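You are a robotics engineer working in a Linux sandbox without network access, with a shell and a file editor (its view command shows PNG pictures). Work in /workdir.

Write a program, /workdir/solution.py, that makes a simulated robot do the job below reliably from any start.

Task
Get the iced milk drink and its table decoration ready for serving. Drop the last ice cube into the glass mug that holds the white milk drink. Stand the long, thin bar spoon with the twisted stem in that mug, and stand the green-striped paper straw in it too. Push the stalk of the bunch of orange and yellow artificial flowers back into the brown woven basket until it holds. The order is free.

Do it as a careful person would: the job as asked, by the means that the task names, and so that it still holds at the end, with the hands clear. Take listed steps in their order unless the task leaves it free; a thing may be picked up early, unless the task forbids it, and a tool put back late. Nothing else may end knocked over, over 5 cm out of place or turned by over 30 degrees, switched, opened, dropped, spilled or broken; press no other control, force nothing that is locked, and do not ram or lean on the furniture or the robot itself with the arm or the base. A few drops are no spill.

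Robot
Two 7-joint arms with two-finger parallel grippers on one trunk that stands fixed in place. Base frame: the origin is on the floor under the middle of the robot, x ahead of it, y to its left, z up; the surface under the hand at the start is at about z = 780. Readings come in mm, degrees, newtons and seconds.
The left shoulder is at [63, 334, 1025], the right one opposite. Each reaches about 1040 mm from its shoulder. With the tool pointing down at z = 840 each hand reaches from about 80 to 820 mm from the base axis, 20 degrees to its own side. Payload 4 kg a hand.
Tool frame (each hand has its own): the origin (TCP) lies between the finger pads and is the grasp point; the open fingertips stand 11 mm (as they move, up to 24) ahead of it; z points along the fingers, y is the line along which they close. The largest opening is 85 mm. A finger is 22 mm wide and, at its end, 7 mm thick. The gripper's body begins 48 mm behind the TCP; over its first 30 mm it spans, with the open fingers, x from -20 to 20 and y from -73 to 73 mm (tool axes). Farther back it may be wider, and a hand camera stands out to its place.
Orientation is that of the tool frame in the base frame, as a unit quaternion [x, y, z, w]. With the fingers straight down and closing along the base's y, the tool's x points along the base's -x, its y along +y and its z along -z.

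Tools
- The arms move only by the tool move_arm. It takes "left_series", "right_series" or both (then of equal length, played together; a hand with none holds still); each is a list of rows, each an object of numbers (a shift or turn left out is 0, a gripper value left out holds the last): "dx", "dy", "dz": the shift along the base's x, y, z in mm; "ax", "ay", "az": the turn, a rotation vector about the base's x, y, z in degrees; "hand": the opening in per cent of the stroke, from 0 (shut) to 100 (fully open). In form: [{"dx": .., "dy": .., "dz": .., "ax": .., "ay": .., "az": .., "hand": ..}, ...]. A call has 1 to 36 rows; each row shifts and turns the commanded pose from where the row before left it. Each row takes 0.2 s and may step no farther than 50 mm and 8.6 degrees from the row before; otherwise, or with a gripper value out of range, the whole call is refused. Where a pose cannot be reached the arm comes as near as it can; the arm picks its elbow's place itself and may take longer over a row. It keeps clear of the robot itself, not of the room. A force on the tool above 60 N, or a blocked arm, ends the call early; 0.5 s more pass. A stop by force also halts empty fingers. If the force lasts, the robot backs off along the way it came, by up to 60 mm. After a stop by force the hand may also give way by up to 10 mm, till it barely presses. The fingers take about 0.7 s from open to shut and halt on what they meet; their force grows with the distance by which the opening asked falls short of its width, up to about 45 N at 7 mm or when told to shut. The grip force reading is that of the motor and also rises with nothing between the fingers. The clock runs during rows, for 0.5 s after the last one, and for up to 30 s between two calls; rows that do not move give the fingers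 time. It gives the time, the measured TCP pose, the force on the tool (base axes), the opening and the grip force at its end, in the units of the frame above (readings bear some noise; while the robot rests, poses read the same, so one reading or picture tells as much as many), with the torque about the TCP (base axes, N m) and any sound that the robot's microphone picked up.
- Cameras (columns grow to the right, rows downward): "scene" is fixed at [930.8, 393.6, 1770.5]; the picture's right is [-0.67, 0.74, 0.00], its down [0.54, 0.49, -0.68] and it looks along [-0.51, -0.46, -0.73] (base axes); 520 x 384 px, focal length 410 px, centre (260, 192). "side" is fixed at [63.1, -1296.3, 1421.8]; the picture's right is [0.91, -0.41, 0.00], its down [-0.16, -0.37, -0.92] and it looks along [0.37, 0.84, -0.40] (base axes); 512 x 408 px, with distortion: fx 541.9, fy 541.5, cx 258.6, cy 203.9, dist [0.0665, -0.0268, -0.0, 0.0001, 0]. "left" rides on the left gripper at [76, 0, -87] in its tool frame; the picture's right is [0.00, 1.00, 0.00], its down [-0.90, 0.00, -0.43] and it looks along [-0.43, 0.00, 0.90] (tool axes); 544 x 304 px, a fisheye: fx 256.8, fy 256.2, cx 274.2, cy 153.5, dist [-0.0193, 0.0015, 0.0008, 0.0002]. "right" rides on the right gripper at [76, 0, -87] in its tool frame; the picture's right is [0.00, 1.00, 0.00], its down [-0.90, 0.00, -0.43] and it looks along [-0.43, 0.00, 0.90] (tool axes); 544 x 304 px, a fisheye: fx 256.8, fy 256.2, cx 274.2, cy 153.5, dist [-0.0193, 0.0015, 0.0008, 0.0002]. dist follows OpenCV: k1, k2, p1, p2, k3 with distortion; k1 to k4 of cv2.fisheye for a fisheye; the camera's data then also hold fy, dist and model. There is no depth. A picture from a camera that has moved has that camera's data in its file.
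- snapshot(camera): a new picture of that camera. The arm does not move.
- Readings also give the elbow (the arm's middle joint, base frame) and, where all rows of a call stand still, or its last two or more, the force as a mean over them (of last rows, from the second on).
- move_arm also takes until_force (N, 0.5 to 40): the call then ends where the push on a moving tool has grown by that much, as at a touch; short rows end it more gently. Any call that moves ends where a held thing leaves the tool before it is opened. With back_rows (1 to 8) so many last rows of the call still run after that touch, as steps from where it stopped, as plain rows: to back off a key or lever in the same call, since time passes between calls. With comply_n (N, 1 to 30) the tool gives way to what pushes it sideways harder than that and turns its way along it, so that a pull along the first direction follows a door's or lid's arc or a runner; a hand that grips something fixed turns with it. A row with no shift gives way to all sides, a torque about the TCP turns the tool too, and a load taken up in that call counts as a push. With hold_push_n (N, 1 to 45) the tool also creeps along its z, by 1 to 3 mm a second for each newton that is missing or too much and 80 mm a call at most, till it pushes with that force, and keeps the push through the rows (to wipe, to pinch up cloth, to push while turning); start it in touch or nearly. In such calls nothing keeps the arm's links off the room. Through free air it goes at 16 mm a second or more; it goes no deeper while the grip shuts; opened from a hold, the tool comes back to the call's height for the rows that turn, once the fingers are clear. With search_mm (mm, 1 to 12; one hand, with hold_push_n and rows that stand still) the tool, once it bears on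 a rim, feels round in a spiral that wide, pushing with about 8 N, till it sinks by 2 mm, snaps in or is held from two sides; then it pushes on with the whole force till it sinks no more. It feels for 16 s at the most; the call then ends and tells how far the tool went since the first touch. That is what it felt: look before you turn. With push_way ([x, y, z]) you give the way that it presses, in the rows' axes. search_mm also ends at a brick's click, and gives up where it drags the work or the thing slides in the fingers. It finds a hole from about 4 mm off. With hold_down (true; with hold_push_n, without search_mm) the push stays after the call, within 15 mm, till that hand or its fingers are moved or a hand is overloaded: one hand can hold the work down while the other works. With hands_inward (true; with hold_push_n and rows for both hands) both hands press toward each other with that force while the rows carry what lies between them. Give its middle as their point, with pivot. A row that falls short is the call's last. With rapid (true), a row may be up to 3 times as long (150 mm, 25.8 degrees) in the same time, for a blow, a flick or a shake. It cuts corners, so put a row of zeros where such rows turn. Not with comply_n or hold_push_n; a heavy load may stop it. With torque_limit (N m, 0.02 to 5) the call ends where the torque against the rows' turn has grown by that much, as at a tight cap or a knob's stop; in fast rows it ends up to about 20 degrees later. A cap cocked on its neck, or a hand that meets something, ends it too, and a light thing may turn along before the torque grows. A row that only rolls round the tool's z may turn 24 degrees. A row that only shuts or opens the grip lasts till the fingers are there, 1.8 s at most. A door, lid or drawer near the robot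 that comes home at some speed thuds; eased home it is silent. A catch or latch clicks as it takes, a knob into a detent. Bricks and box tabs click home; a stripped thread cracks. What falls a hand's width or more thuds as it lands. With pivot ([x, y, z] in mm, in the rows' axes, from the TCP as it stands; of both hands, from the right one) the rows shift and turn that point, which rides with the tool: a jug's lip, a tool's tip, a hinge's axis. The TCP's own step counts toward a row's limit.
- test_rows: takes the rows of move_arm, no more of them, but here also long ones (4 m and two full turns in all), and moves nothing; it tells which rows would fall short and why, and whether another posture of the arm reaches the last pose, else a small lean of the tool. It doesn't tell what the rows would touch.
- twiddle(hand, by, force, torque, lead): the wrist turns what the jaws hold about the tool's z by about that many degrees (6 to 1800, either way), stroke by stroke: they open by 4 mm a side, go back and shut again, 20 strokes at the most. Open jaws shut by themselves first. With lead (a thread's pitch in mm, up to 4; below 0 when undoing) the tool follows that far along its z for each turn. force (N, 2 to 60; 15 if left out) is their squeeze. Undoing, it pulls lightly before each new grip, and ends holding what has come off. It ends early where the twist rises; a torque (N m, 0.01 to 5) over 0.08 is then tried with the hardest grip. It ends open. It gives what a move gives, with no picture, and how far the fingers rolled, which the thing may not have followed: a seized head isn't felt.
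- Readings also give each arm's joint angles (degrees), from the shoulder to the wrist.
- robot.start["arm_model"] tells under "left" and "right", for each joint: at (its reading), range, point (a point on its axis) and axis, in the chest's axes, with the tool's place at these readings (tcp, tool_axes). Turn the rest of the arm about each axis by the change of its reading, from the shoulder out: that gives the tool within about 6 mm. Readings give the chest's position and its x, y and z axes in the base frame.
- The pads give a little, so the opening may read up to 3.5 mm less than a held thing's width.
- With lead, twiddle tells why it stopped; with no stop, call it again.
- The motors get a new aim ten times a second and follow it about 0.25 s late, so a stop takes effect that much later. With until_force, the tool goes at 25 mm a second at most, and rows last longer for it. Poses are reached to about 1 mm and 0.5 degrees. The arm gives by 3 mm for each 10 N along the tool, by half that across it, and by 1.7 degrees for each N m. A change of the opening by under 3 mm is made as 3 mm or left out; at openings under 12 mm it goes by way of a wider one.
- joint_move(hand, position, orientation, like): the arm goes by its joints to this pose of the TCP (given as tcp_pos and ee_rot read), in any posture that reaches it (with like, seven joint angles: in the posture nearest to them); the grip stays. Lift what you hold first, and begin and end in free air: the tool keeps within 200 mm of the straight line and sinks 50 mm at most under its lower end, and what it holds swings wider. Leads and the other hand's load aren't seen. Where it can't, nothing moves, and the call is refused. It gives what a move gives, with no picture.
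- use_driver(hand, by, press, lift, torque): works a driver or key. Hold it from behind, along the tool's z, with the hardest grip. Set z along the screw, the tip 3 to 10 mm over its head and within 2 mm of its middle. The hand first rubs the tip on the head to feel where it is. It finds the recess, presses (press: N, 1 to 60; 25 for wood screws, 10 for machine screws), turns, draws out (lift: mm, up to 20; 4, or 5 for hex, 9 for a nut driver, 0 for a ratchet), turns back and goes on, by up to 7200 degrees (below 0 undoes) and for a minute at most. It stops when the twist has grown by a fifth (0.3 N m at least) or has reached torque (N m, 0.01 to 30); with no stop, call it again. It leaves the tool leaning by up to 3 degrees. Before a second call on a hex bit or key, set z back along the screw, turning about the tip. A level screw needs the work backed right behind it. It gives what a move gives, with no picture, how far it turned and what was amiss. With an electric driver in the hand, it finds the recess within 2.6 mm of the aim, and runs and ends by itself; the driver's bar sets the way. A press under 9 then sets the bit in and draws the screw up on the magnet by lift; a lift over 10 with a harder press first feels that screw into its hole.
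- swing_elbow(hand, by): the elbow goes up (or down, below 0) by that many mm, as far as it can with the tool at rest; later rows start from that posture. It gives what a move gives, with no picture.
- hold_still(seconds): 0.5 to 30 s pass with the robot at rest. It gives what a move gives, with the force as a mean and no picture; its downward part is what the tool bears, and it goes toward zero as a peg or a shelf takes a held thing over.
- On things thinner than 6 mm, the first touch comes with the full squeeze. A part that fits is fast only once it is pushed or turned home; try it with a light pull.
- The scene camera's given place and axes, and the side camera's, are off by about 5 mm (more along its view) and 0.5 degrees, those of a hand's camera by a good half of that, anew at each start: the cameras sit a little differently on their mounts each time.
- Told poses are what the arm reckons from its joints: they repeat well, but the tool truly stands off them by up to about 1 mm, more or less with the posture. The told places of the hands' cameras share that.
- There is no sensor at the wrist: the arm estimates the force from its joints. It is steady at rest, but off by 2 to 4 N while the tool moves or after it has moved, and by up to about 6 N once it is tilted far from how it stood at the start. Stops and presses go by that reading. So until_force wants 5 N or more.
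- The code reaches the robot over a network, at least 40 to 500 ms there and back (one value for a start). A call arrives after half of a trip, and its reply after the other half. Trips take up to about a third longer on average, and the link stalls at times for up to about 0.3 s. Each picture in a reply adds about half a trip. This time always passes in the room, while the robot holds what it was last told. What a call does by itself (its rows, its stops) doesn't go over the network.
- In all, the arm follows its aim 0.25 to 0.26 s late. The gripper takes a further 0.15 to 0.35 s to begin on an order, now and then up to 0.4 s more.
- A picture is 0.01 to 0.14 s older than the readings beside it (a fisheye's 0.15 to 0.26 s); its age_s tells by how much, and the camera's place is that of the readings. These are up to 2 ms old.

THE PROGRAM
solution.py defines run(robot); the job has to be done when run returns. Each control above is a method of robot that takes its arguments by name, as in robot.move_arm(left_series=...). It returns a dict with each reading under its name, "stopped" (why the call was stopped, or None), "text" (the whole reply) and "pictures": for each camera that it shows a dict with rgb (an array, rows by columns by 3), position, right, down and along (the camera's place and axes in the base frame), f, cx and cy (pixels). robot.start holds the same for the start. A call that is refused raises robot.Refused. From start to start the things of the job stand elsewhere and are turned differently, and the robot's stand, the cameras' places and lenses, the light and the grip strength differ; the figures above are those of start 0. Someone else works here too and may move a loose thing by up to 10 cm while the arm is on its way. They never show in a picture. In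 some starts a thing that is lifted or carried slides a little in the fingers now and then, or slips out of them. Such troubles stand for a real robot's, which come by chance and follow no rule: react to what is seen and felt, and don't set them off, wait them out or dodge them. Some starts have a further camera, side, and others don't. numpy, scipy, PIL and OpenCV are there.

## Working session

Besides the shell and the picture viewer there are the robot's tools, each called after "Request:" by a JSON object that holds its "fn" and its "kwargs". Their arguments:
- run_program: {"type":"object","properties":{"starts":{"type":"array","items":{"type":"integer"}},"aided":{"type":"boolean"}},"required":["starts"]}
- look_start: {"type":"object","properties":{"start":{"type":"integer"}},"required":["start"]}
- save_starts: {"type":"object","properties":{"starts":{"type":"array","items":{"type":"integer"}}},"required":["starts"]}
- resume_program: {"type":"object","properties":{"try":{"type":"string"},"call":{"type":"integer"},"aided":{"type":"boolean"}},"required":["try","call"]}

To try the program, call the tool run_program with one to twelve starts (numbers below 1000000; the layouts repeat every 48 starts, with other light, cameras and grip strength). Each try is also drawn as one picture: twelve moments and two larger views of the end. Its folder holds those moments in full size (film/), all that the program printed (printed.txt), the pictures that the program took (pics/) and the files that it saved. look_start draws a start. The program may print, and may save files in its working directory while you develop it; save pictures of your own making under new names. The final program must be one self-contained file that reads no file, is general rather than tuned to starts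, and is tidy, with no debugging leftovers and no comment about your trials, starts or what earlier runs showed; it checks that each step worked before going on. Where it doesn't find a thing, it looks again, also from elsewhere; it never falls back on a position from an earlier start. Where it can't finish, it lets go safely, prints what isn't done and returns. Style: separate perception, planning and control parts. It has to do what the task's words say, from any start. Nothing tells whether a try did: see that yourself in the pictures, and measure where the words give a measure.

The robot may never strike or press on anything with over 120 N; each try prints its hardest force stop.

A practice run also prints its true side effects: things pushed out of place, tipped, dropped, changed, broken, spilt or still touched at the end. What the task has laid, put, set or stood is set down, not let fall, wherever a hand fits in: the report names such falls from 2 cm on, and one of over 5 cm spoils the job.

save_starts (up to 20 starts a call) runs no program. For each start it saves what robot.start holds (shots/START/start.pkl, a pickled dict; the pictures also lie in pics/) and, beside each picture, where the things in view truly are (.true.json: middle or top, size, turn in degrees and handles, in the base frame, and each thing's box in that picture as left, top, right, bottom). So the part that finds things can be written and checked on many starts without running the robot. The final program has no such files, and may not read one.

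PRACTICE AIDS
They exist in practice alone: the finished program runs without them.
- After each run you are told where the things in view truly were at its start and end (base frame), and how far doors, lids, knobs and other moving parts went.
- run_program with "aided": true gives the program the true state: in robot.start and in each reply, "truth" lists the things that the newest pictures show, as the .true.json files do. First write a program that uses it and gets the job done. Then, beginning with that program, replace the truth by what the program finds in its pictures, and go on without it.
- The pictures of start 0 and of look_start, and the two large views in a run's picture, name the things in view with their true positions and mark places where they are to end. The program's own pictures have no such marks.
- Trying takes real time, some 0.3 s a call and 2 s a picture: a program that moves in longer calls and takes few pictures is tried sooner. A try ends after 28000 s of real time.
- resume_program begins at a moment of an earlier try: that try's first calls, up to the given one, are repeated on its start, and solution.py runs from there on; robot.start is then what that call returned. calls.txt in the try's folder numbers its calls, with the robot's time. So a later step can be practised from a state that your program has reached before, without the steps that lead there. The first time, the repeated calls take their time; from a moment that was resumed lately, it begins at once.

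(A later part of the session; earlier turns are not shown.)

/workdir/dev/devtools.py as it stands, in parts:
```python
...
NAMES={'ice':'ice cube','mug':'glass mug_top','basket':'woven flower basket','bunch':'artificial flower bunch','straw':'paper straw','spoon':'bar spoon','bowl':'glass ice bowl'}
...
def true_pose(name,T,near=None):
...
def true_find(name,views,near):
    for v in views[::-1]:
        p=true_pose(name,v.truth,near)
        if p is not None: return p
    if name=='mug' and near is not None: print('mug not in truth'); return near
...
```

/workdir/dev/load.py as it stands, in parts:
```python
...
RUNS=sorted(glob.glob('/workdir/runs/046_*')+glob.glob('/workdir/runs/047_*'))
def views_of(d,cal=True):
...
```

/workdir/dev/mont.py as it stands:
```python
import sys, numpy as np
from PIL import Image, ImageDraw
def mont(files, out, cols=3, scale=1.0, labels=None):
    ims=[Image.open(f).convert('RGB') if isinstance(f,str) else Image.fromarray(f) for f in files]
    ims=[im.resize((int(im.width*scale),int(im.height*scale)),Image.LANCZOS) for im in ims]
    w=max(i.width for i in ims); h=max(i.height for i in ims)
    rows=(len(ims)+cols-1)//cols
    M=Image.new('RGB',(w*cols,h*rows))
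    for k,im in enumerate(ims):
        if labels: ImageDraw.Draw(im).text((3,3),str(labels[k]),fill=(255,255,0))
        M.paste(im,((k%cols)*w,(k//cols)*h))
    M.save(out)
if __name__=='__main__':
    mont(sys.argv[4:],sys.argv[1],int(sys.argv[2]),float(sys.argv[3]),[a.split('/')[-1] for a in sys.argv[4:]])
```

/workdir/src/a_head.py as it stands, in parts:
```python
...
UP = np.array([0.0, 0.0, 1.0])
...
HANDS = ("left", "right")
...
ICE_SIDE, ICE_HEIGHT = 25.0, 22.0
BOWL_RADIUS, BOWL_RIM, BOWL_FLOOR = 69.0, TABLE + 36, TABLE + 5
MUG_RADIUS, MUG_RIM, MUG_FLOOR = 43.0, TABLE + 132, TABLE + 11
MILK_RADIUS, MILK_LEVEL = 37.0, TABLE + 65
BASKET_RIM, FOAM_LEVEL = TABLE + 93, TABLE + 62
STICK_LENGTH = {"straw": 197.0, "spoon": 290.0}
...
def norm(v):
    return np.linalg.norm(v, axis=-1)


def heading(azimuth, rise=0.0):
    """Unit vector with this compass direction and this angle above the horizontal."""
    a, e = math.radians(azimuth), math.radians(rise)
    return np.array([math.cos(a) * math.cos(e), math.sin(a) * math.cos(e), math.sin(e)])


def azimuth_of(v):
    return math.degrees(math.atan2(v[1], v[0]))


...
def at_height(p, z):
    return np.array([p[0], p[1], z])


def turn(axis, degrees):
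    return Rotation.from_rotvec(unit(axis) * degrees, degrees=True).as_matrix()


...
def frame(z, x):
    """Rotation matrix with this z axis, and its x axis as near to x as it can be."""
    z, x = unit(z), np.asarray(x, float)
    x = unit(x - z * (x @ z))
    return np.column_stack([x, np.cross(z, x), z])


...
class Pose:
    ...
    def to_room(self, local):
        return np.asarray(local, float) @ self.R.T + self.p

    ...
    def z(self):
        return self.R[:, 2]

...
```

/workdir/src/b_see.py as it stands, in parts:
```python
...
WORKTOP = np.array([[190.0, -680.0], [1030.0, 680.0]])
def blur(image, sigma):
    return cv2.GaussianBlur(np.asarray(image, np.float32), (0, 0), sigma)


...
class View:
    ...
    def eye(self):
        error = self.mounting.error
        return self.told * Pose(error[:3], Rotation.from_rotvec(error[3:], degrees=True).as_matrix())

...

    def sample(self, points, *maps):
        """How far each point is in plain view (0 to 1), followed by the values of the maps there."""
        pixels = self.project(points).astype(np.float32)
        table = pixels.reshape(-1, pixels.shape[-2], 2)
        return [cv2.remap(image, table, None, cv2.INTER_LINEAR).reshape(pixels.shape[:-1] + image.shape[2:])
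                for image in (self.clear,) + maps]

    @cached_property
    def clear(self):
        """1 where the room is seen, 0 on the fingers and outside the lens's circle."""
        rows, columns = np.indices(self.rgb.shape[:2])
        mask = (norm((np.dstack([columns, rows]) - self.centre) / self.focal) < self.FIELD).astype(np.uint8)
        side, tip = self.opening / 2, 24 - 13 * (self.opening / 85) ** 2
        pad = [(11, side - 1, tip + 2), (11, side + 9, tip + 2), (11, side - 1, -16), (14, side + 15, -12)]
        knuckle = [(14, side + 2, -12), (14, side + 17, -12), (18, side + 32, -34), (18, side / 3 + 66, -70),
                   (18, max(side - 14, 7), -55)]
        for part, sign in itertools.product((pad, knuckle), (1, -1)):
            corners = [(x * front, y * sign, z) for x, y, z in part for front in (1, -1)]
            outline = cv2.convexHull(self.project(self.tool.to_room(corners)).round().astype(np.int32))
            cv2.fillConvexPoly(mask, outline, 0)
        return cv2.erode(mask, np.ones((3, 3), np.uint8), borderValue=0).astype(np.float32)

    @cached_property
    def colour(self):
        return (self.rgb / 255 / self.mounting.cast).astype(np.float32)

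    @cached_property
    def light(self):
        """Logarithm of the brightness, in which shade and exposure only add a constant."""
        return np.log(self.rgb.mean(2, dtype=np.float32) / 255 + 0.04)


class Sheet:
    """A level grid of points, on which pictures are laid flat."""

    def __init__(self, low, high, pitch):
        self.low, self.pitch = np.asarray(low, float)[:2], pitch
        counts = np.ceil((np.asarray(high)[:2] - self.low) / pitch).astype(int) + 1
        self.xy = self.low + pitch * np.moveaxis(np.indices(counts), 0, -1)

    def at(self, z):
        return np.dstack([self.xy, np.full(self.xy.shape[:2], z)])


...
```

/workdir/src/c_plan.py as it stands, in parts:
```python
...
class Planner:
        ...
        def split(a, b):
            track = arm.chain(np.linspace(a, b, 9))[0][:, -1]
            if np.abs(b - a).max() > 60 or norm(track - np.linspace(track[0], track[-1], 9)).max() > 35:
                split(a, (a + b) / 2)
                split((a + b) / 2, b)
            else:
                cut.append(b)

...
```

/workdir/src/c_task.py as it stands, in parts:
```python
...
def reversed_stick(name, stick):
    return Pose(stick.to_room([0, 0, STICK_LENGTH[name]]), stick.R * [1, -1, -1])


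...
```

View /workdir/tmp/m.png

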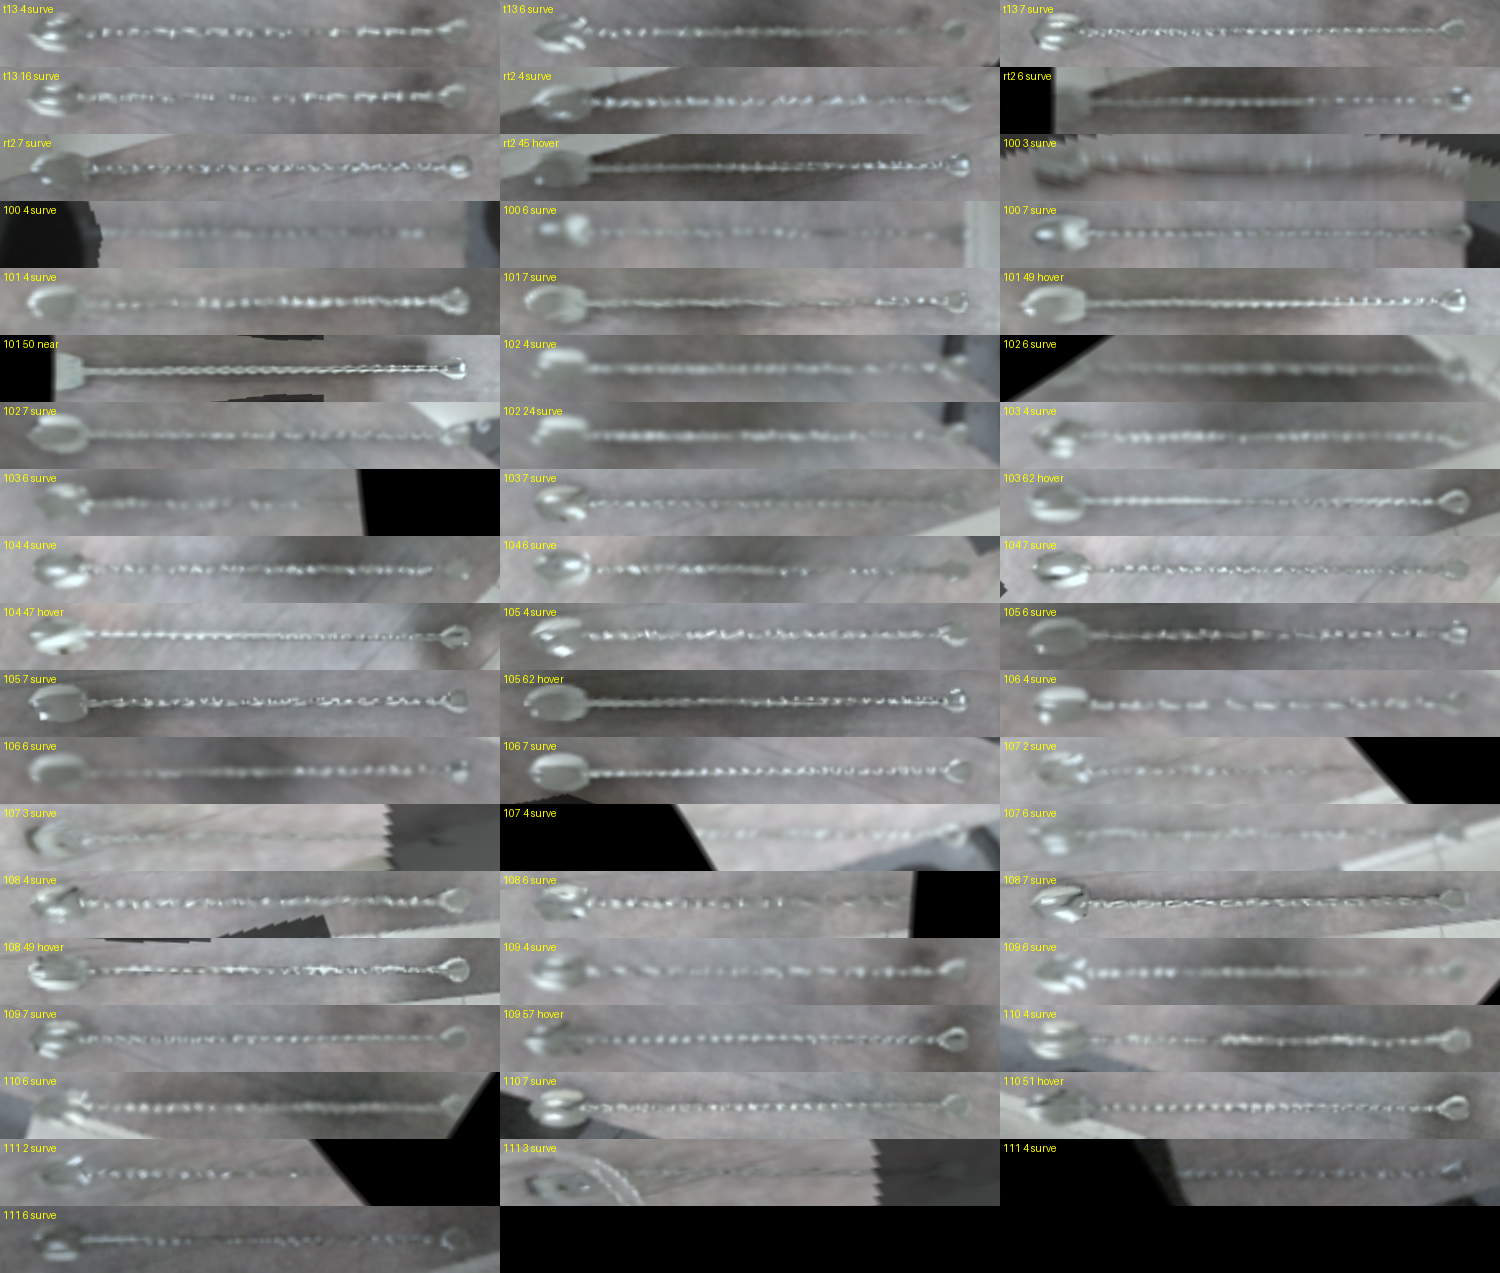

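```bash
cd /workdir; python - <<'EOF'
s=open('src/b_see.py').read()
a=s.index('    @cached_property\n    def colour'); b=s.index('class Sheet')
s=s[:a]+'''    @cached_property
    def colour(self):
        return (self.rgb / 255 / self.mounting.cast).astype(np.float32)

    @cached_property
    def light(self):
        """Logarithm of the brightness, to which shade and exposure only add a constant."""
        return np.log(self.rgb.mean(2, dtype=np.float32) / 255 + 0.04)

    @cached_property
    def dark(self):
        return -self.light

    def tint(self, *weights):
        colour = blur(self.colour, 0.7)
        return colour @ np.float32(weights) / (colour.mean(2) + 0.04)

    @cached_property
    def green(self):
        return self.tint(-0.5, 1, -0.5)

    @cached_property
    def cool(self):
        return self.tint(-1, 0.5, 0.5)

    @cached_property
    def warm(self):
        return -self.cool


'''+s[b:]
open('src/b_see.py','w').write(s)
EOF
cat > src/b_t.py <<'EOF'
@dataclass
class Cue:
    """A trait by which a thing is known: on a map of the view, points on the thing outdo points beside it.
    Both are stacks of point lists in the thing's own axes; the least of `on` is set against `rival` of `off`."""
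    map: str
    on: np.ndarray
    off: np.ndarray = None
    scale: float = 0.1
    margin: float = 0.0
    weight: float = 1.0
    rival: object = np.max
    either_way: bool = False

    def evidence(self, view, poses):
        """For each pose, the sum of evidence (-1 to 1 a point) and the share of the points that is in view."""
        stack = np.array(self.on if self.off is None else [*self.on, *self.off], float)
        points = stack.reshape(-1, 3) @ poses.R.transpose(0, 2, 1) + poses.p[:, None]
        seen, values = (a.reshape(-1, *stack.shape[:2]) for a in view.sample(points, getattr(view, self.map)))
        lead = values[:, :len(self.on)].min(1) - (0 if self.off is None else self.rival(values[:, len(self.on):], 1))
        lead = (np.abs(lead) if self.either_way else lead) - self.margin
        seen = seen.min(1) / (1 + (norm(points.mean(1) - view.eye.p)[:, None] / 520) ** 6)
        return (seen * lead / (np.abs(lead) + self.scale)).mean(1), seen.mean(1)


def judge(views, cues, poses, doubt=0.15):
    """How well each of many poses fits the views, from -1 to 1; what is hardly seen scores low."""
    total = 0
    for cue in cues:
        evidence, seen = np.sum([cue.evidence(view, poses) for view in views], 0)
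        total = total + cue.weight * evidence / (seen + doubt)
    return total / sum(cue.weight for cue in cues)


def varied(pose, changes):
    """Many poses: this one shifted and turned about its origin by each row of changes."""
    turns = Rotation.from_rotvec(changes[:, 3:], degrees=True).as_matrix()
    return Pose(pose.p + changes[:, :3], turns @ pose.R)


def refine(score, pose, spread, rounds=9, count=160):
    """The best score near a pose, and the pose that has it. Each row of spread is a way in which it may vary."""
    random, spread = np.random.default_rng(0), np.asarray(spread, float)
    mean, cover = np.zeros(len(spread)), np.eye(len(spread))
    for _ in range(rounds):
        draws = random.multivariate_normal(mean, cover, count)
        draws[0] = mean
        best = draws[np.argsort(-score(varied(pose, draws @ spread)))[:count // 8]]
        cover = 0.25 * cover + 0.75 * np.atleast_2d(np.cov(best.T))
        mean = best.mean(0)
    found = varied(pose, mean[None] @ spread)
    return score(found)[0], Pose(found.p[0], found.R[0])


def sliding(shift, angle=0):
    """The ways in which a thing varies that stays on its level."""
    return np.diag([shift, shift, 0, 0, 0, angle])[[0, 1, 5] if angle else [0, 1]]


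def peaks(image, size, count):
    """Indices of the highest local maxima."""
    spots = np.argwhere((image == ndimage.maximum_filter(image, size)) & (image > 0))
    return spots[np.argsort(-image[tuple(spots.T)])[:count]]


def region(near, reach):
    """The corners of the part of the table that is searched."""
    return WORKTOP if near is None else np.clip([near.p[:2] - reach, near.p[:2] + reach], *WORKTOP)


def likely_spots(views, cues, z, near, count=6):
    """Poses on a level at which rough cues fit best."""
    points = Sheet(*region(near, 130), 5.0).at(z)
    batches = np.array_split(points.reshape(-1, 3), 1 + points.size // 9000)
    scores = np.concatenate([judge(views, cues, Pose(p, np.eye(3)[None])) for p in batches])
    return [Pose(points[i, j]) for i, j in peaks(scores.reshape(points.shape[:2]), 9, count)]


def best_fit(views, cues, guesses, spread, least):
    """The best of the refined guesses, if it scores at least so much."""
    fits = [refine(lambda poses: judge(views, cues, poses), guess, spread) for guess in guesses]
    score, pose = max(fits, key=lambda fit: fit[0], default=(-1, None))
    best_fit.fits = sorted(fits, key=lambda fit: -fit[0])  # DEV
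    return pose if score >= least else None


def ring(radius, z=0.0, count=32):
    angles = np.linspace(0, 2 * np.pi, count, endpoint=False)
    return np.column_stack([radius * np.cos(angles), radius * np.sin(angles), np.full(count, z)])


def find_mug(views, near):
    """The mug is a bright disc of milk below a thin bright ring of glass."""
    depth = MILK_LEVEL - MUG_RIM
    rough = [Cue("light", [ring(MILK_RADIUS - 6, depth, 12)], [ring(MILK_RADIUS + 6, depth, 12)], 0.25)]
    cues = [Cue("light", [ring(MILK_RADIUS - gap, depth)], [ring(MILK_RADIUS + gap, depth)], 0.15) for gap in (2, 5)]
    cues += [Cue("light", [ring(MUG_RADIUS)], [ring(MUG_RADIUS - 4), ring(MUG_RADIUS + 4)], 0.06, weight=2)]
    return best_fit(views, cues, likely_spots(views, rough, MUG_RIM, near), sliding(3), 0.2)


def hole_cues():
    return [Cue("dark", [ring(HOLE_RADIUS - gap, 0, 16)], [ring(HOLE_RADIUS + gap, 0, 16)], 0.15) for gap in (1.5, 4)]


def find_basket(views, near):
    """The basket is a reddish brown rim above green foam with a black hole in its middle."""
    top = BASKET_RIM - FOAM_LEVEL
    rough = [Cue("green", [ring(16, 0, 12)], None, 0.08, 0.05),
             Cue("warm", [ring(BASKET_RADIUS, top, 12)], [ring(16, 0, 12)], 0.15, 0.1)]
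    return best_fit(views, rough + hole_cues(), likely_spots(views, rough, FOAM_LEVEL, near), sliding(3), 0.3)


def find_bowl(views, ice):
    """The glass bowl is a thin dark ring around the cube."""
    cues = [Cue("dark", [ring(BOWL_RADIUS, 0, 48)], [ring(BOWL_RADIUS + gap, 0, 48) for gap in (-4, 4)], 0.06, -0.02)]
    points = Sheet(ice.p - 55, ice.p + 55, 2.0).at(BOWL_RIM).reshape(-1, 3)
    guess = Pose(points[judge(views, cues, Pose(points, np.eye(3)[None])).argmax()])
    return best_fit(views, cues, [guess], sliding(1.5), 0.22)


def square(side, z):
    edge = np.column_stack([np.full(5, side / 2), np.linspace(-8, 8, 5), np.full(5, z)])
    return np.vstack([edge @ turn(UP, angle) for angle in range(0, 360, 90)])


def ice_cues():
    ends = (ICE_HEIGHT / 2 - 1, 1 - ICE_HEIGHT / 2)
    return [Cue(name, [square(ICE_SIDE - 2 * gap, z) for z in ends], [square(ICE_SIDE + 2 * gap, z) for z in ends],
                scale, rival=np.min)
            for name, gap, scale in (("light", 1.8, 0.15), ("light", 4, 0.15), ("cool", 4, 0.03))]


def find_ice(views, near):
    """The cube is a pale, bluish box."""
    rough = [Cue(name, [ring(7, 0, 8)], [ring(26, 0, 8)], scale) for name, scale in (("light", 0.15), ("cool", 0.04))]
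    guesses = likely_spots(views, rough, BOWL_FLOOR + ICE_HEIGHT / 2, near, 10)
    return best_fit(views, ice_cues(), guesses, sliding(3, 30), 0.3)


def lines_on_table(views, name, length, near, count=6):
    """Middles and directions of the best thin ridges of a map that lie on the table and are so long."""
    sheet = Sheet(*region(near, 300), 1.5)
    points, total, weight = sheet.at(STICK_LEVEL), 0, 0.1
    for view in views:
        seen, values = view.sample(points, getattr(view, name))
        seen = cv2.erode(seen, np.ones((7, 7))) / (1 + (norm(points - view.eye.p) / 520) ** 6)
        total, weight = total + seen * (values - blur(values, 4)), weight + seen
    image, side = (total / weight).astype(np.float32), int(norm(points.shape[:2]))
    lines = []
    for angle in np.arange(0, 180, 1.5):
        axes = turn(UP, angle)[:2, :2]
        corner = np.array(image.shape) / 2 - axes @ [side / 2, side / 2]
        turned = cv2.warpAffine(image, np.column_stack([axes[::-1, ::-1], corner[::-1]]), (side, side),
                                flags=cv2.INTER_LINEAR | cv2.WARP_INVERSE_MAP)
        turned = cv2.blur(turned, (1, 7))
        ridge = turned - np.maximum(np.roll(turned, 4, 1), np.roll(turned, -4, 1))
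        ridge = cv2.blur(ridge / (np.abs(ridge) + 0.06), (1, int(length / sheet.pitch)))
        for _ in range(3):
            _, value, _, (j, i) = cv2.minMaxLoc(ridge)
            lines.append((value, at_height(sheet.low + sheet.pitch * (corner + axes @ [i, j]), STICK_LEVEL), heading(angle)))
            ridge[max(0, i - 100):i + 100, max(0, j - 8):j + 8] = 0
    kept = []
    for _, middle, way in sorted(lines, key=lambda line: -line[0]):
        if all(norm(np.cross(middle - m, w)) > 12 or norm(middle - m) > length or abs(way @ w) < 0.97 for m, w in kept):
            kept.append((middle, way))
    return kept[:count]


def along(low, high, aside=0.0, count=36):
    return np.column_stack([np.zeros(count), np.full(count, aside), np.linspace(low, high, count)])


def oval(middle, length, width, grown):
    points = ring(1, 0, 20)
    return np.column_stack([points[:, 2], points[:, 1] * (width / 2 + grown), middle + points[:, 0] * (length / 2 + grown)])


def stick_cues(name):
    """The straw is a bright green line that ends; the spoon is a glinting grey line between a bowl and a disc."""
    length = STICK_LENGTH[name]
    if name == "straw":
        ends = [np.vstack([along(gap, gap * 4, 0, 4), along(length - gap, length - gap * 4, 0, 4)]) for gap in (2.5, -2.5)]
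        sides = [along(4, length - 4, aside) for aside in (-6, 6)]
        return [Cue("green", [along(4, length - 4)], sides, 0.06, 0.03),
                Cue("light", [along(4, length - 4, aside) for aside in (-1, 1)], sides, 0.15),
                Cue("light", ends[:1], ends[1:], 0.2, weight=0.5)]
    sides = [along(44, length - 22, aside, 60) for aside in (-5, 5)]
    shapes = [(20, 38, 24), (length - 8, 17, 16)]
    cues = [Cue("light", [along(44, length - 22, 0, 60)], sides, 0.06, weight=3),
            Cue("green", sides[:1], [along(44, length - 22, 0, 60)], 0.02, -0.08)]
    for shape in shapes:
        cues += [Cue("light", [oval(*shape, -3)], [oval(*shape, 3)], 0.15, 0.04, 0.5, either_way=True),
                 Cue("green", [oval(*shape, -3)], [oval(*shape, 3)], 0.03, weight=0.5)]
    return cues


def find_stick(name, views, near):
    length, cues, guesses = STICK_LENGTH[name], stick_cues(name), []
    centre = None if near is None else Pose(near.to_room([0, 0, length / 2]))
    for middle, way in lines_on_table(views, *(("green", 180) if name == "straw" else ("light", 220)), centre):
        for ahead in (way, -way):
            feet = middle + ahead * (np.arange(-90, 91, 2.0)[:, None] - length / 2)
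            R = frame(ahead, UP)
            guesses.append(Pose(feet[judge(views, cues, Pose(feet, R[None])).argmax()], R))
    stick = best_fit(views, cues, guesses, sliding(2, 0.7), 0.25)
    if name == "straw" and stick is not None and near is not None and stick.z @ near.z < 0:
        return reversed_stick(name, stick)
    return stick


EOF
sed -i 's/^BASKET_RIM, FOAM_LEVEL = .*/BASKET_RADIUS, BASKET_RIM, FOAM_LEVEL, HOLE_RADIUS = 45.0, TABLE + 93, TABLE + 62, 5.5/; s/^STICK_LENGTH = .*/STICK_LENGTH, STICK_LEVEL = {"straw": 197.0, "spoon": 290.0}, TABLE + 3/' src/a_head.py
cat > dev/ev.py <<'EOF'
"""ev.py name mode [runs]: detector against truth"""
exec(open('/workdir/dev/load.py').read())
name,mode=sys.argv[1:3]
runs=[d for d in RUNS if len(sys.argv)<4 or any(x in d for x in sys.argv[3].split(','))]
F={'mug':find_mug,'basket':find_basket,'ice':find_ice,'straw':lambda v,n:find_stick('straw',v,n),'spoon':lambda v,n:find_stick('spoon',v,n)}
if 'find_bunch' in globals(): F['bunch']=find_bunch
mid=lambda P: P.to_room([0,0,STICK_LENGTH.get(name,0)/2])
for d in runs:
    V=views_of(d); out=[]
    sets=[[v for v in V if v.hand==h and v.tag=='survey'][:4] for h in HANDS] if mode=='survey' else [[v] for v in V if any(t in v.tag for t in mode.split(','))][:4]
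    for S in sets:
        T=true_find(name,S,None) if any(NAMES[name] in v.truth for v in S) else None
        if T is None and mode!='survey': T=true_find(name,V[:S[0].k+1],None)
        t=time.time(); best_fit.fits=[]
        got=F[name](S,None if mode=='survey' else T) if name!='bowl' else find_bowl(S,true_find('ice',V[:8],None))
        fits=best_fit.fits; s=f'{S[0].k}:'
        good=[f for f in fits if T is not None and norm((mid(f[1])-mid(T))[:2])<12 and (name not in('spoon','bunch') or f[1].z@T.z>0)]
        bad=[f for f in fits if not any(f is g for g in good)]
        if good:
            P=good[0][1]; e=(mid(P)-mid(T)); a=(azimuth_of(P.R[:,0])-azimuth_of(T.R[:,0])+45)%90-45
            if name in STICK_LENGTH: e=(e@T.R)[[1,2]]; a=(azimuth_of(P.z)-azimuth_of(T.z)+90)%180-90
            s+=f'{good[0][0]:.2f} {e[0]:.1f},{e[1]:.1f}'+(f' a{a:.1f}' if name in('ice','straw','spoon','bunch') else '')
        else: s+='none' if T is not None else 'unseen'
        if bad: s+=f' /{bad[0][0]:.2f}'+(f'@{mid(bad[0][1])[0]:.0f},{mid(bad[0][1])[1]:.0f}' if bad[0][0]>.2 else '')
        out.append(s)
    print(d[-3:],' | '.join(out),f'{time.time()-t:.1f}s')
EOF
python dev/ev.py mug survey & python dev/ev.py mug "mug,check ice" > tmp/o2; wait; cat tmp/o2
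```

```text
t13 0:0.38 0.7,1.5 /0.18 | 4:0.31 -2.3,-7.3 /0.15 0.9s
rt2 0:0.39 0.9,1.1 /0.20 | 4:0.43 -0.7,1.4 /0.16 0.8s
100 0:0.34 -1.1,-2.1 /0.17 | 4:0.26 -1.1,-3.8 /0.15 0.8s
101 0:0.35 0.6,-1.0 /0.16 | 4:0.41 0.8,-1.7 /0.16 0.8s
102 0:0.31 0.7,-0.5 /0.17 | 4:0.37 0.3,-1.4 /0.10 0.8s
103 0:0.39 0.0,-0.2 /0.17 | 4:0.34 0.3,0.4 /0.17 0.8s
104 0:0.21 2.5,4.1 /0.20@750,617 | 4:0.47 -0.5,-0.5 /0.17 0.8s
105 0:0.33 -1.0,1.6 /0.16 | 4:0.39 -1.1,-5.1 /0.16 0.8s
106 0:0.42 -3.0,-0.1 /0.18 | 4:0.44 0.6,0.9 /0.17 0.8s
107 0:0.42 1.8,1.1 /0.14 | 4:none /0.15 0.8s
108 0:0.34 -0.3,1.9 /0.17 | 4:0.30 1.3,-0.8 /0.17 0.8s
109 0:0.41 -0.9,1.9 /0.18 | 4:0.30 -2.1,-9.1 /0.14 0.8s
110 0:0.42 0.0,0.4 /0.16 | 4:0.18 4.4,-8.1 /0.14 0.7s
111 0:0.40 -0.5,1.2 /0.17 | 4:0.32 3.1,-6.9 /0.14 0.8s
t13 25:0.30 2.3,1.9 /0.13 | 27:0.43 -0.8,2.4 /0.15 | 52:0.22 -0.1,2.3 /0.10 | 62:0.27 1.6,2.9 /0.10 0.2s
rt2 13:0.24 -0.4,1.2 /0.15 | 15:0.28 1.8,1.0 /0.06 | 40:0.24 -1.1,-1.0 /0.07 | 50:0.22 -1.2,-1.5 /0.09 0.2s
100 13:0.42 0.5,-1.1 /0.12 | 15:0.45 1.2,-1.3 /0.11 0.2s
101 15:0.34 -0.7,0.7 /0.09 | 17:0.41 -0.3,0.3 /0.07 | 44:0.31 -0.2,-1.1 /0.12 | 54:0.38 1.3,-1.5 /0.12 0.2s
102 13:0.38 0.7,1.1 /0.10 | 15:0.45 -0.4,0.5 /0.08 | 79:0.29 -0.1,0.9 /0.10 0.2s
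103 13:0.33 2.3,0.5 /0.08 | 15:0.40 0.1,0.3 /0.06 | 69:0.32 -0.8,-0.5 /0.08 0.2s
104 13:0.37 0.4,-0.4 /0.18 | 15:0.37 0.3,-0.6 /0.09 | 42:0.49 1.5,2.3 /0.07 | 52:0.27 1.0,1.8 /0.09 0.2s
105 13:0.33 -0.4,-0.9 /0.14 | 15:0.40 -1.4,0.5 /0.06 | 67:0.25 0.1,0.4 /0.14 0.2s
106 13:0.37 -0.8,-0.4 /0.09 | 15:0.28 -2.5,1.2 /0.15 0.2s
107 15:0.41 2.1,0.9 /0.15 | 17:0.47 2.2,1.0 /0.13 | 65:0.34 2.1,0.7 /0.13 | 75:0.31 1.1,1.1 /0.08 0.2s
108 15:0.36 0.0,-0.4 /0.16 | 17:0.41 -0.9,-0.5 /0.10 | 44:0.38 0.2,2.7 /0.06 | 54:0.31 -0.6,1.9 /0.10 0.2s
109 13:0.42 -0.4,-0.5 /0.13 | 15:0.36 -0.4,-0.5 /0.12 | 52:0.29 -3.0,0.6 /0.12 | 62:0.25 0.3,3.1 /0.16 0.2s
110 13:0.33 2.0,0.1 /0.11 | 15:0.45 0.3,-0.4 /0.17 | 46:0.25 -0.2,-0.3 /0.07 | 56:0.25 -0.3,1.1 /0.07 0.2s
111 13:0.25 0.6,-1.1 /0.13 | 15:0.21 0.8,-0.3 /0.18 | 42:0.31 0.2,0.3 /0.06 | 52:0.32 -0.4,2.0 /0.14 0.2s
```

```bash
cd /workdir; cat > tmp/c8.py <<'EOF'
exec(open('dev/load.py').read())
def gather(name,tags,maxd=480):
    out=[]
    for d in RUNS:
        V=views_of(d); last=None
        for v in V:
            P=true_pose(name,v.truth)
            if P is not None and any(t in v.tag for t in tags) and norm(P.p-v.eye.p)<maxd: out.append((v,P))
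    return out
def scan(D,make,rs,zs):
    T=np.array([[np.mean([judge([v],[make(r,z)],Pose(P.p[None],P.R[None]))[0] for v,P in D]) for r in rs] for z in zs])
    print('r',rs); 
    for z,row in zip(zs,T): print(z,row)
D=gather('mug',['survey','mug','check ice']); print(len(D))
scan(D,lambda r,z:Cue('light',[ring(r-1.5,z-MUG_RIM)],[ring(r+1.5,z-MUG_RIM)],.15),[35,36,37,38,39],[841,843,845,847,849])
scan(D,lambda r,z:Cue('light',[ring(r,z-MUG_RIM)],[ring(r-3.5,z-MUG_RIM),ring(r+3.5,z-MUG_RIM)],.06),[41,42,43,44,45],[908,910,912,914])
D=gather('basket',['survey','above']); print(len(D))
scan(D,lambda r,z:Cue('dark',[ring(r-1.2,z-FOAM_LEVEL)],[ring(r+1.2,z-FOAM_LEVEL)],.15),[3,4,5,6,7],[838,840,842,844])
scan(D,lambda r,z:Cue('warm',[ring(r,z-FOAM_LEVEL)],None,.15),[39,41,43,45,47,49],[867,870,873,876])
D=gather('bowl',['survey','ice']); print(len(D))
scan(D,lambda r,z:Cue('dark',[ring(r,z-BOWL_RIM)],[ring(r-3.5,z-BOWL_RIM),ring(r+3.5,z-BOWL_RIM)],.06),[66,67,68,69,70,71],[812,814,816,818])
EOF
python tmp/c8.py
```

```text
121
r [35, 36, 37, 38, 39]
841 [0.18 0.24 0.29 0.31 0.31]
843 [0.22 0.27 0.29 0.28 0.25]
845 [0.25 0.29 0.28 0.24 0.18]
847 [0.27 0.29 0.27 0.21 0.13]
849 [0.27 0.28 0.25 0.18 0.1 ]
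r [41, 42, 43, 44, 45]
908 [-0.26 -0.21 -0.12 -0.06 -0.06]
910 [-0.3  -0.21 -0.04  0.08  0.05]
912 [-0.33 -0.21  0.01  0.15  0.1 ]
914 [-0.28 -0.15  0.01  0.09  0.02]
46
r [3, 4, 5, 6, 7]
838 [0.4  0.47 0.48 0.43 0.32]
840 [0.42 0.49 0.51 0.46 0.33]
842 [0.43 0.5  0.52 0.47 0.33]
844 [0.42 0.5  0.51 0.45 0.32]
r [39, 41, 43, 45, 47, 49]
867 [0.37 0.38 0.38 0.35 0.26 0.18]
870 [0.36 0.37 0.37 0.31 0.22 0.17]
873 [0.34 0.36 0.35 0.27 0.2  0.17]
876 [0.31 0.34 0.31 0.24 0.19 0.16]
103
r [66, 67, 68, 69, 70, 71]
812 [-0.04 -0.11 -0.24 -0.3  -0.34 -0.34]
814 [ 0.04 -0.17 -0.33 -0.4  -0.39 -0.33]
816 [ 0.04 -0.22 -0.39 -0.45 -0.41 -0.32]
818 [-0.12 -0.27 -0.34 -0.35 -0.32 -0.28]
```

```bash
cd /workdir; sed -i '/^D=gather/,$d' tmp/c8.py; cp tmp/c8.py dev/scan.py; cat > tmp/c9.py <<'EOF'
exec(open('dev/scan.py').read())
D=gather('mug',['survey','mug','check ice']); print(len(D))
for g in (3,4.5):
  scan(D,lambda r,z:Cue('light',[ring(r,z-MUG_RIM)],[ring(r-g,z-MUG_RIM),ring(r+g,z-MUG_RIM)],.06,rival=np.mean),[30,36,42,43.5,44,44.5,45,48,55],[911,912,913])
D=gather('bowl',['survey','ice']); print(len(D))
scan(D,lambda r,z:Cue('dark',[ring(r,z-BOWL_RIM)],[ring(r-3.5,z-BOWL_RIM),ring(r+3.5,z-BOWL_RIM)],.06,rival=np.mean),[55,62,63,64,65,66,67,75],[812,814,816,818])
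EOF
python tmp/c9.py
```

```text
121
r [30, 36, 42, 43.5, 44, 44.5, 45, 48, 55]
911 [ 0.02 -0.01 -0.05  0.23  0.28  0.28  0.24 -0.21  0.01]
912 [ 0.01 -0.01 -0.07  0.25  0.29  0.3   0.26 -0.24  0.01]
913 [ 0.01 -0.01 -0.05  0.24  0.28  0.28  0.23 -0.23  0.01]
r [30, 36, 42, 43.5, 44, 44.5, 45, 48, 55]
911 [ 0.02 -0.02  0.09  0.29  0.31  0.31  0.28 -0.21  0.01]
912 [ 0.01 -0.02  0.1   0.3   0.32  0.31  0.28 -0.23  0.01]
913 [ 0.   -0.02  0.1   0.29  0.31  0.29  0.25 -0.23  0.01]
103
r [55, 62, 63, 64, 65, 66, 67, 75]
812 [-0.02 -0.14 -0.04  0.09  0.12  0.12  0.07 -0.02]
814 [-0.01 -0.2   0.    0.19  0.27  0.23  0.04 -0.  ]
816 [-0.01 -0.2   0.04  0.25  0.32  0.24 -0.    0.01]
818 [ 0.   -0.13  0.08  0.19  0.24  0.12 -0.06 -0.  ]
```

```bash
cd /workdir; sed -i 's/^BOWL_RADIUS, BOWL_RIM, BOWL_FLOOR = 69.0/BOWL_RADIUS, BOWL_RIM, BOWL_FLOOR = 65.0/; s/^MUG_RADIUS, MUG_RIM, MUG_FLOOR = 43.0/MUG_RADIUS, MUG_RIM, MUG_FLOOR = 44.0/; s/^MILK_RADIUS, MILK_LEVEL = 37.0/MILK_RADIUS, MILK_LEVEL = 36.5/; s/= 45.0, TABLE + 93, TABLE + 62, 5.5/= 42.0, TABLE + 93, TABLE + 62, 5.0/' src/a_head.py
python - <<'EOF'
s=open('/workdir/src/b_t.py').read()
s=s.replace('''[ring(MUG_RADIUS - 4), ring(MUG_RADIUS + 4)], 0.06, weight=2)]''','''[ring(MUG_RADIUS - 4), ring(MUG_RADIUS + 4)], 0.06, weight=3,
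                 rival=np.mean)]''')
s=s.replace('''for gap in (-4, 4)], 0.06, -0.02)]''','''for gap in (-4, 4)], 0.06,
                rival=np.mean)]''')
open('/workdir/src/b_t.py','w').write(s)
s=open('/workdir/dev/ev.py').read()
s=s.replace("        out.append(s)\n    print(d[-3:],' | '.join(out),f'{time.time()-t:.1f}s')","        out.append(s)\n    print(d[-3:],' | '.join(out))")
open('/workdir/dev/ev.py','w').write(s)
EOF
(python dev/ev.py mug survey; python dev/ev.py basket survey;  python dev/ev.py basket above | grep :) > tmp/o1 & (python dev/ev.py ice survey; python dev/ev.py ice "hover ice,near ice"; python dev/ev.py bowl "hover ice" ) > tmp/o2; wait; cat tmp/o1 tmp/o2
```

```text
t13 0:0.58 1.0,2.2 /0.24@612,587 | 4:0.25 -2.1,-7.8 /0.21@958,-385
rt2 0:0.55 1.0,2.0 /0.24@920,-93 | 4:0.52 -0.0,2.1 /0.19
100 0:0.56 -0.5,-1.4 /0.22@799,668 | 4:0.37 -2.6,-10.0 /0.24@955,-345
101 0:0.50 0.5,0.3 /0.25@565,541 | 4:0.59 1.0,-2.3 /0.19
102 0:0.51 -0.2,-0.3 /0.23@799,668 | 4:0.48 0.8,-2.7 /0.22@954,-345
103 0:0.58 -0.2,0.1 /0.25@603,-168 | 4:0.47 0.7,-1.7 /0.22@594,-46
104 0:0.45 0.6,0.6 /0.22@751,617 | 4:0.56 -0.7,-0.8 /0.21@234,-279
105 0:0.56 -0.6,1.4 /0.22@851,668 | 4:0.44 -0.5,-1.3 /0.17
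106 0:0.50 -2.3,-1.2 /0.24@851,615 | 4:0.55 1.0,0.5 /0.20
107 0:0.62 1.5,1.4 /0.18 | 4:none /0.22@955,-348
108 0:0.52 0.3,1.4 /0.20@748,615 | 4:0.40 1.9,-2.8 /0.22@594,-46
109 0:0.58 -0.0,1.1 /0.25@608,588 | 4:0.24 -2.0,-9.8 /0.21@957,-386
110 0:0.61 -0.8,0.0 /0.21@802,615 | 4:0.35 -1.5,-8.8 /0.23@643,-47
111 0:0.60 -0.5,0.9 /0.24@798,670 | 4:0.40 4.3,-6.7 /0.24@956,-345
t13 0:none /0.39@445,250 | 4:0.59 1.4,1.9 /0.28@445,148
rt2 0:none /0.42@562,254 | 4:none /0.22@592,236
100 0:none /0.45@531,301 | 4:none /0.20
101 0:none /0.38@479,200 | 4:0.68 0.3,-0.3 /0.35@462,127
102 0:none /0.45@532,302 | 4:none /0.24@529,297
103 0:none /0.43@476,250 | 4:0.67 0.3,-0.2 /0.17
104 0:none /0.41@476,251 | 4:0.65 0.2,-0.0 /0.33@431,139
105 0:none /0.37@735,633 | 4:none /0.30@562,230
106 0:none /0.41@568,235 | 4:none /0.29@579,246
107 0:none /0.41@533,302 | 4:none /0.20
108 0:none /0.42@477,253 | 4:0.65 2.0,-0.1 /0.29@462,121
109 0:none /0.39@447,250 | 4:0.57 -0.4,0.4 /0.11
110 0:none /0.37@533,249 | 4:none /0.29@497,121
111 0:none /0.45@532,303 | 4:0.60 -1.2,-0.0 /0.26@528,296
t13 35:0.62 -0.3,1.0 /0.02
rt2 23:0.64 0.1,1.6 /0.02
100 23:0.63 -0.0,-1.5
101 25:0.62 0.7,-1.1
102 35:0.63 -0.4,-0.8 /-0.00
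103 23:0.62 0.2,-0.7
104 23:0.63 -0.2,-0.5 /0.08
105 23:0.64 -2.0,-0.8 /0.01
106 23:0.60 -0.5,0.3 /0.01
107 25:0.64 2.4,-3.9
108 25:0.62 2.1,-0.1
109 23:0.61 -0.9,-0.1 /0.02
110 23:0.64 -1.7,-1.8
111 23:0.59 -0.1,-0.3 /0.03
t13 0:none /0.32@237,141 | 4:0.55 1.5,2.3 a-0.3 /0.42@729,-369
rt2 0:none /0.32@232,263 | 4:0.49 1.5,3.0 a-8.4 /0.38@955,-575
100 0:none /0.35@227,261 | 4:0.53 0.9,-0.5 a-3.3 /0.48@905,-528
101 0:none /0.48@547,673 | 4:0.62 0.7,0.0 a0.7 /0.43@669,-425
102 0:none /0.38@866,-89 | 4:0.53 0.6,0.0 a-4.4 /0.46@903,-526
103 0:none /0.34@591,-47 | 4:0.58 0.5,-0.2 a-1.3 /0.49@853,-577
104 0:none /0.35@238,391 | 4:0.59 0.8,0.2 a-1.7 /0.45@854,-577
105 0:none /0.34@946,-117 | 4:0.48 -1.5,0.8 a17.8 /0.43@422,-413
106 0:none /0.34@476,-103 | 4:0.51 1.7,1.8 a-8.9 /0.51@770,-374
107 0:none /0.43@835,-114 | 4:0.53 1.4,-2.7 a-1.7 /0.45@902,-528
108 0:none /0.37@591,-46 | 4:0.61 2.0,0.4 a-2.6 /0.48@672,-373
109 0:none /0.33@226,260 | 4:0.54 0.8,0.2 a1.6 /0.51@718,-374
110 0:none /0.29@791,597 | 4:0.53 0.0,-1.7 a-0.8 /0.37@771,-434
111 0:0.27 -0.0,3.9 a-10.2 /0.36@638,642 | 4:0.55 0.0,0.1 a0.2 /0.47@903,-527
t13 8:0.72 1.1,1.7 a0.2 /0.43@710,-363 | 9:0.72 0.4,1.9 a0.1 /0.42@747,-375 | 10:0.40 1.8,1.9 a37.9 /0.35@834,-407 | 11:none /0.43@735,-373
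rt2 8:0.69 0.3,1.0 a-1.2 /0.50@827,-433 | 9:none /0.46@836,-430
100 8:0.68 -0.2,-2.6 a-1.5 /0.50@775,-382 | 9:none /0.49@848,-145
101 8:0.68 1.3,-1.0 a0.5 /0.51@726,-488 | 9:0.69 1.2,-0.1 a-0.3 /0.60@726,-482 | 10:0.67 1.1,-0.6 a-0.8 /0.52@726,-487 | 11:0.68 1.5,0.4 a1.4 /0.54@724,-483
102 8:0.68 0.1,-0.2 a-0.7 /0.49@775,-379 | 9:none /0.46@821,-353
103 8:0.67 0.3,-0.7 a-0.1 /0.53@724,-437 | 9:0.54 1.2,-0.5 a41.9 /0.63@724,-432
104 8:0.63 -0.2,-0.9 a0.7 /0.48@671,-374 | 9:0.69 -0.6,-0.2 a-1.9 /0.59@694,-376
105 8:0.69 -0.9,1.4 a2.1 /0.51@824,-383 | 9:0.67 0.3,0.3 a-2.4 /0.42@781,-324
106 8:0.72 -0.4,1.7 a0.1 /0.36@822,-438 | 9:0.70 -2.1,1.4 a-1.5 /0.37@817,-436
107 8:0.68 3.2,-2.5 a0.0 /0.50@778,-384 | 9:0.61 3.5,-3.8 a-0.8 /0.56@782,-385 | 10:0.67 3.7,-2.4 a9.3 /0.50@777,-389 | 11:0.59 4.8,-4.4 a-25.4 /0.55@781,-385
108 8:0.64 0.7,-1.0 a-0.1 /0.39@729,-440 | 9:0.73 -0.2,0.4 a0.4 /0.50@694,-377 | 10:0.53 2.3,1.4 a-2.3 /0.27@815,-430 | 11:0.55 2.2,1.6 a-2.1 /0.46@764,-409
109 8:0.72 -0.7,-0.3 a0.1 /0.41@747,-376 | 9:0.73 -1.0,-0.3 a5.2 /0.42@745,-376
110 8:0.68 0.0,-1.3 a-2.5 /0.40@775,-437 | 9:none /0.54@780,-433
111 8:0.73 -0.5,-0.7 a-1.1 /0.48@749,-325 | 9:0.67 -0.5,-0.9 a-29.2 /0.46@746,-325
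t13 8:0.76 1.2,2.5 | 10:0.51 2.0,2.6 | 20:0.39 1.5,1.3
rt2 8:0.40 -0.8,2.2
100 8:0.40 -0.5,-2.7
101 8:0.47 1.7,-1.0 | 10:0.40 1.2,-1.9
102 8:0.40 -0.6,-0.3
103 8:0.47 1.0,-1.0
104 8:0.77 0.0,-0.1
105 8:0.38 -2.5,0.3
106 8:0.74 -0.6,1.0
107 8:0.39 2.2,-2.4 | 10:0.29 4.4,-3.9
108 8:0.79 0.5,0.2 | 10:0.58 2.0,1.4
109 8:0.74 -0.8,0.5
110 8:0.41 -1.7,-0.4
111 8:0.75 -0.2,-0.4
```

```bash
cd /workdir; cat > tmp/c10.py <<'EOF'
exec(open('dev/load.py').read())
ims=[]
for d in (RUNS[2],RUNS[4]):
    V=views_of(d); S=V[4:8]; top=31
    rough = [Cue("green", [ring(16, 0, 12)], None, 0.08, 0.05), Cue("warm", [ring(BASKET_RADIUS, top, 12)], [ring(16, 0, 12)], 0.15, 0.1)]
    T=true_find('basket',S,None); P=Pose(T.p[None],T.R[None])
    print(T.p,[[np.ravel(c.evidence(v,P)).round(2) for v in S] for c in rough+hole_cues()])
    print([p.p for p in likely_spots(S,rough,FOAM_LEVEL,None)])
EOF
python tmp/c10.py
```

```text
[ 867. -129.  842.] [[array([-0.01,  0.24]), array([0.45, 0.8 ]), array([0.03, 0.35]), array([0., 0.])], [array([-0.06,  0.26]), array([0.44, 0.83]), array([-0.01,  0.37]), array([0., 0.])], [array([0.01, 0.24]), array([0.63, 0.8 ]), array([0.21, 0.35]), array([0., 0.])], [array([0.03, 0.24]), array([0.72, 0.8 ]), array([0.27, 0.35]), array([0., 0.])]]
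[array([ 885., -125.,  842.]), array([535., 300., 842.]), array([1025.,  295.,  842.]), array([585., 105., 842.]), array([ 555., -680.,  842.])]
[ 865. -102.  842.] [[array([-0.02,  0.22]), array([0.41, 0.76]), array([0.01, 0.33]), array([0., 0.])], [array([-0.08,  0.23]), array([0.44, 0.79]), array([-0.01,  0.36]), array([0., 0.])], [array([0.03, 0.22]), array([0.62, 0.76]), array([0.21, 0.33]), array([0., 0.])], [array([0.04, 0.22]), array([0.7 , 0.76]), array([0.26, 0.33]), array([0., 0.])]]
[array([885., -95., 842.]), array([540., 300., 842.]), array([1025.,  300.,  842.]), array([610.,  90., 842.])]
```

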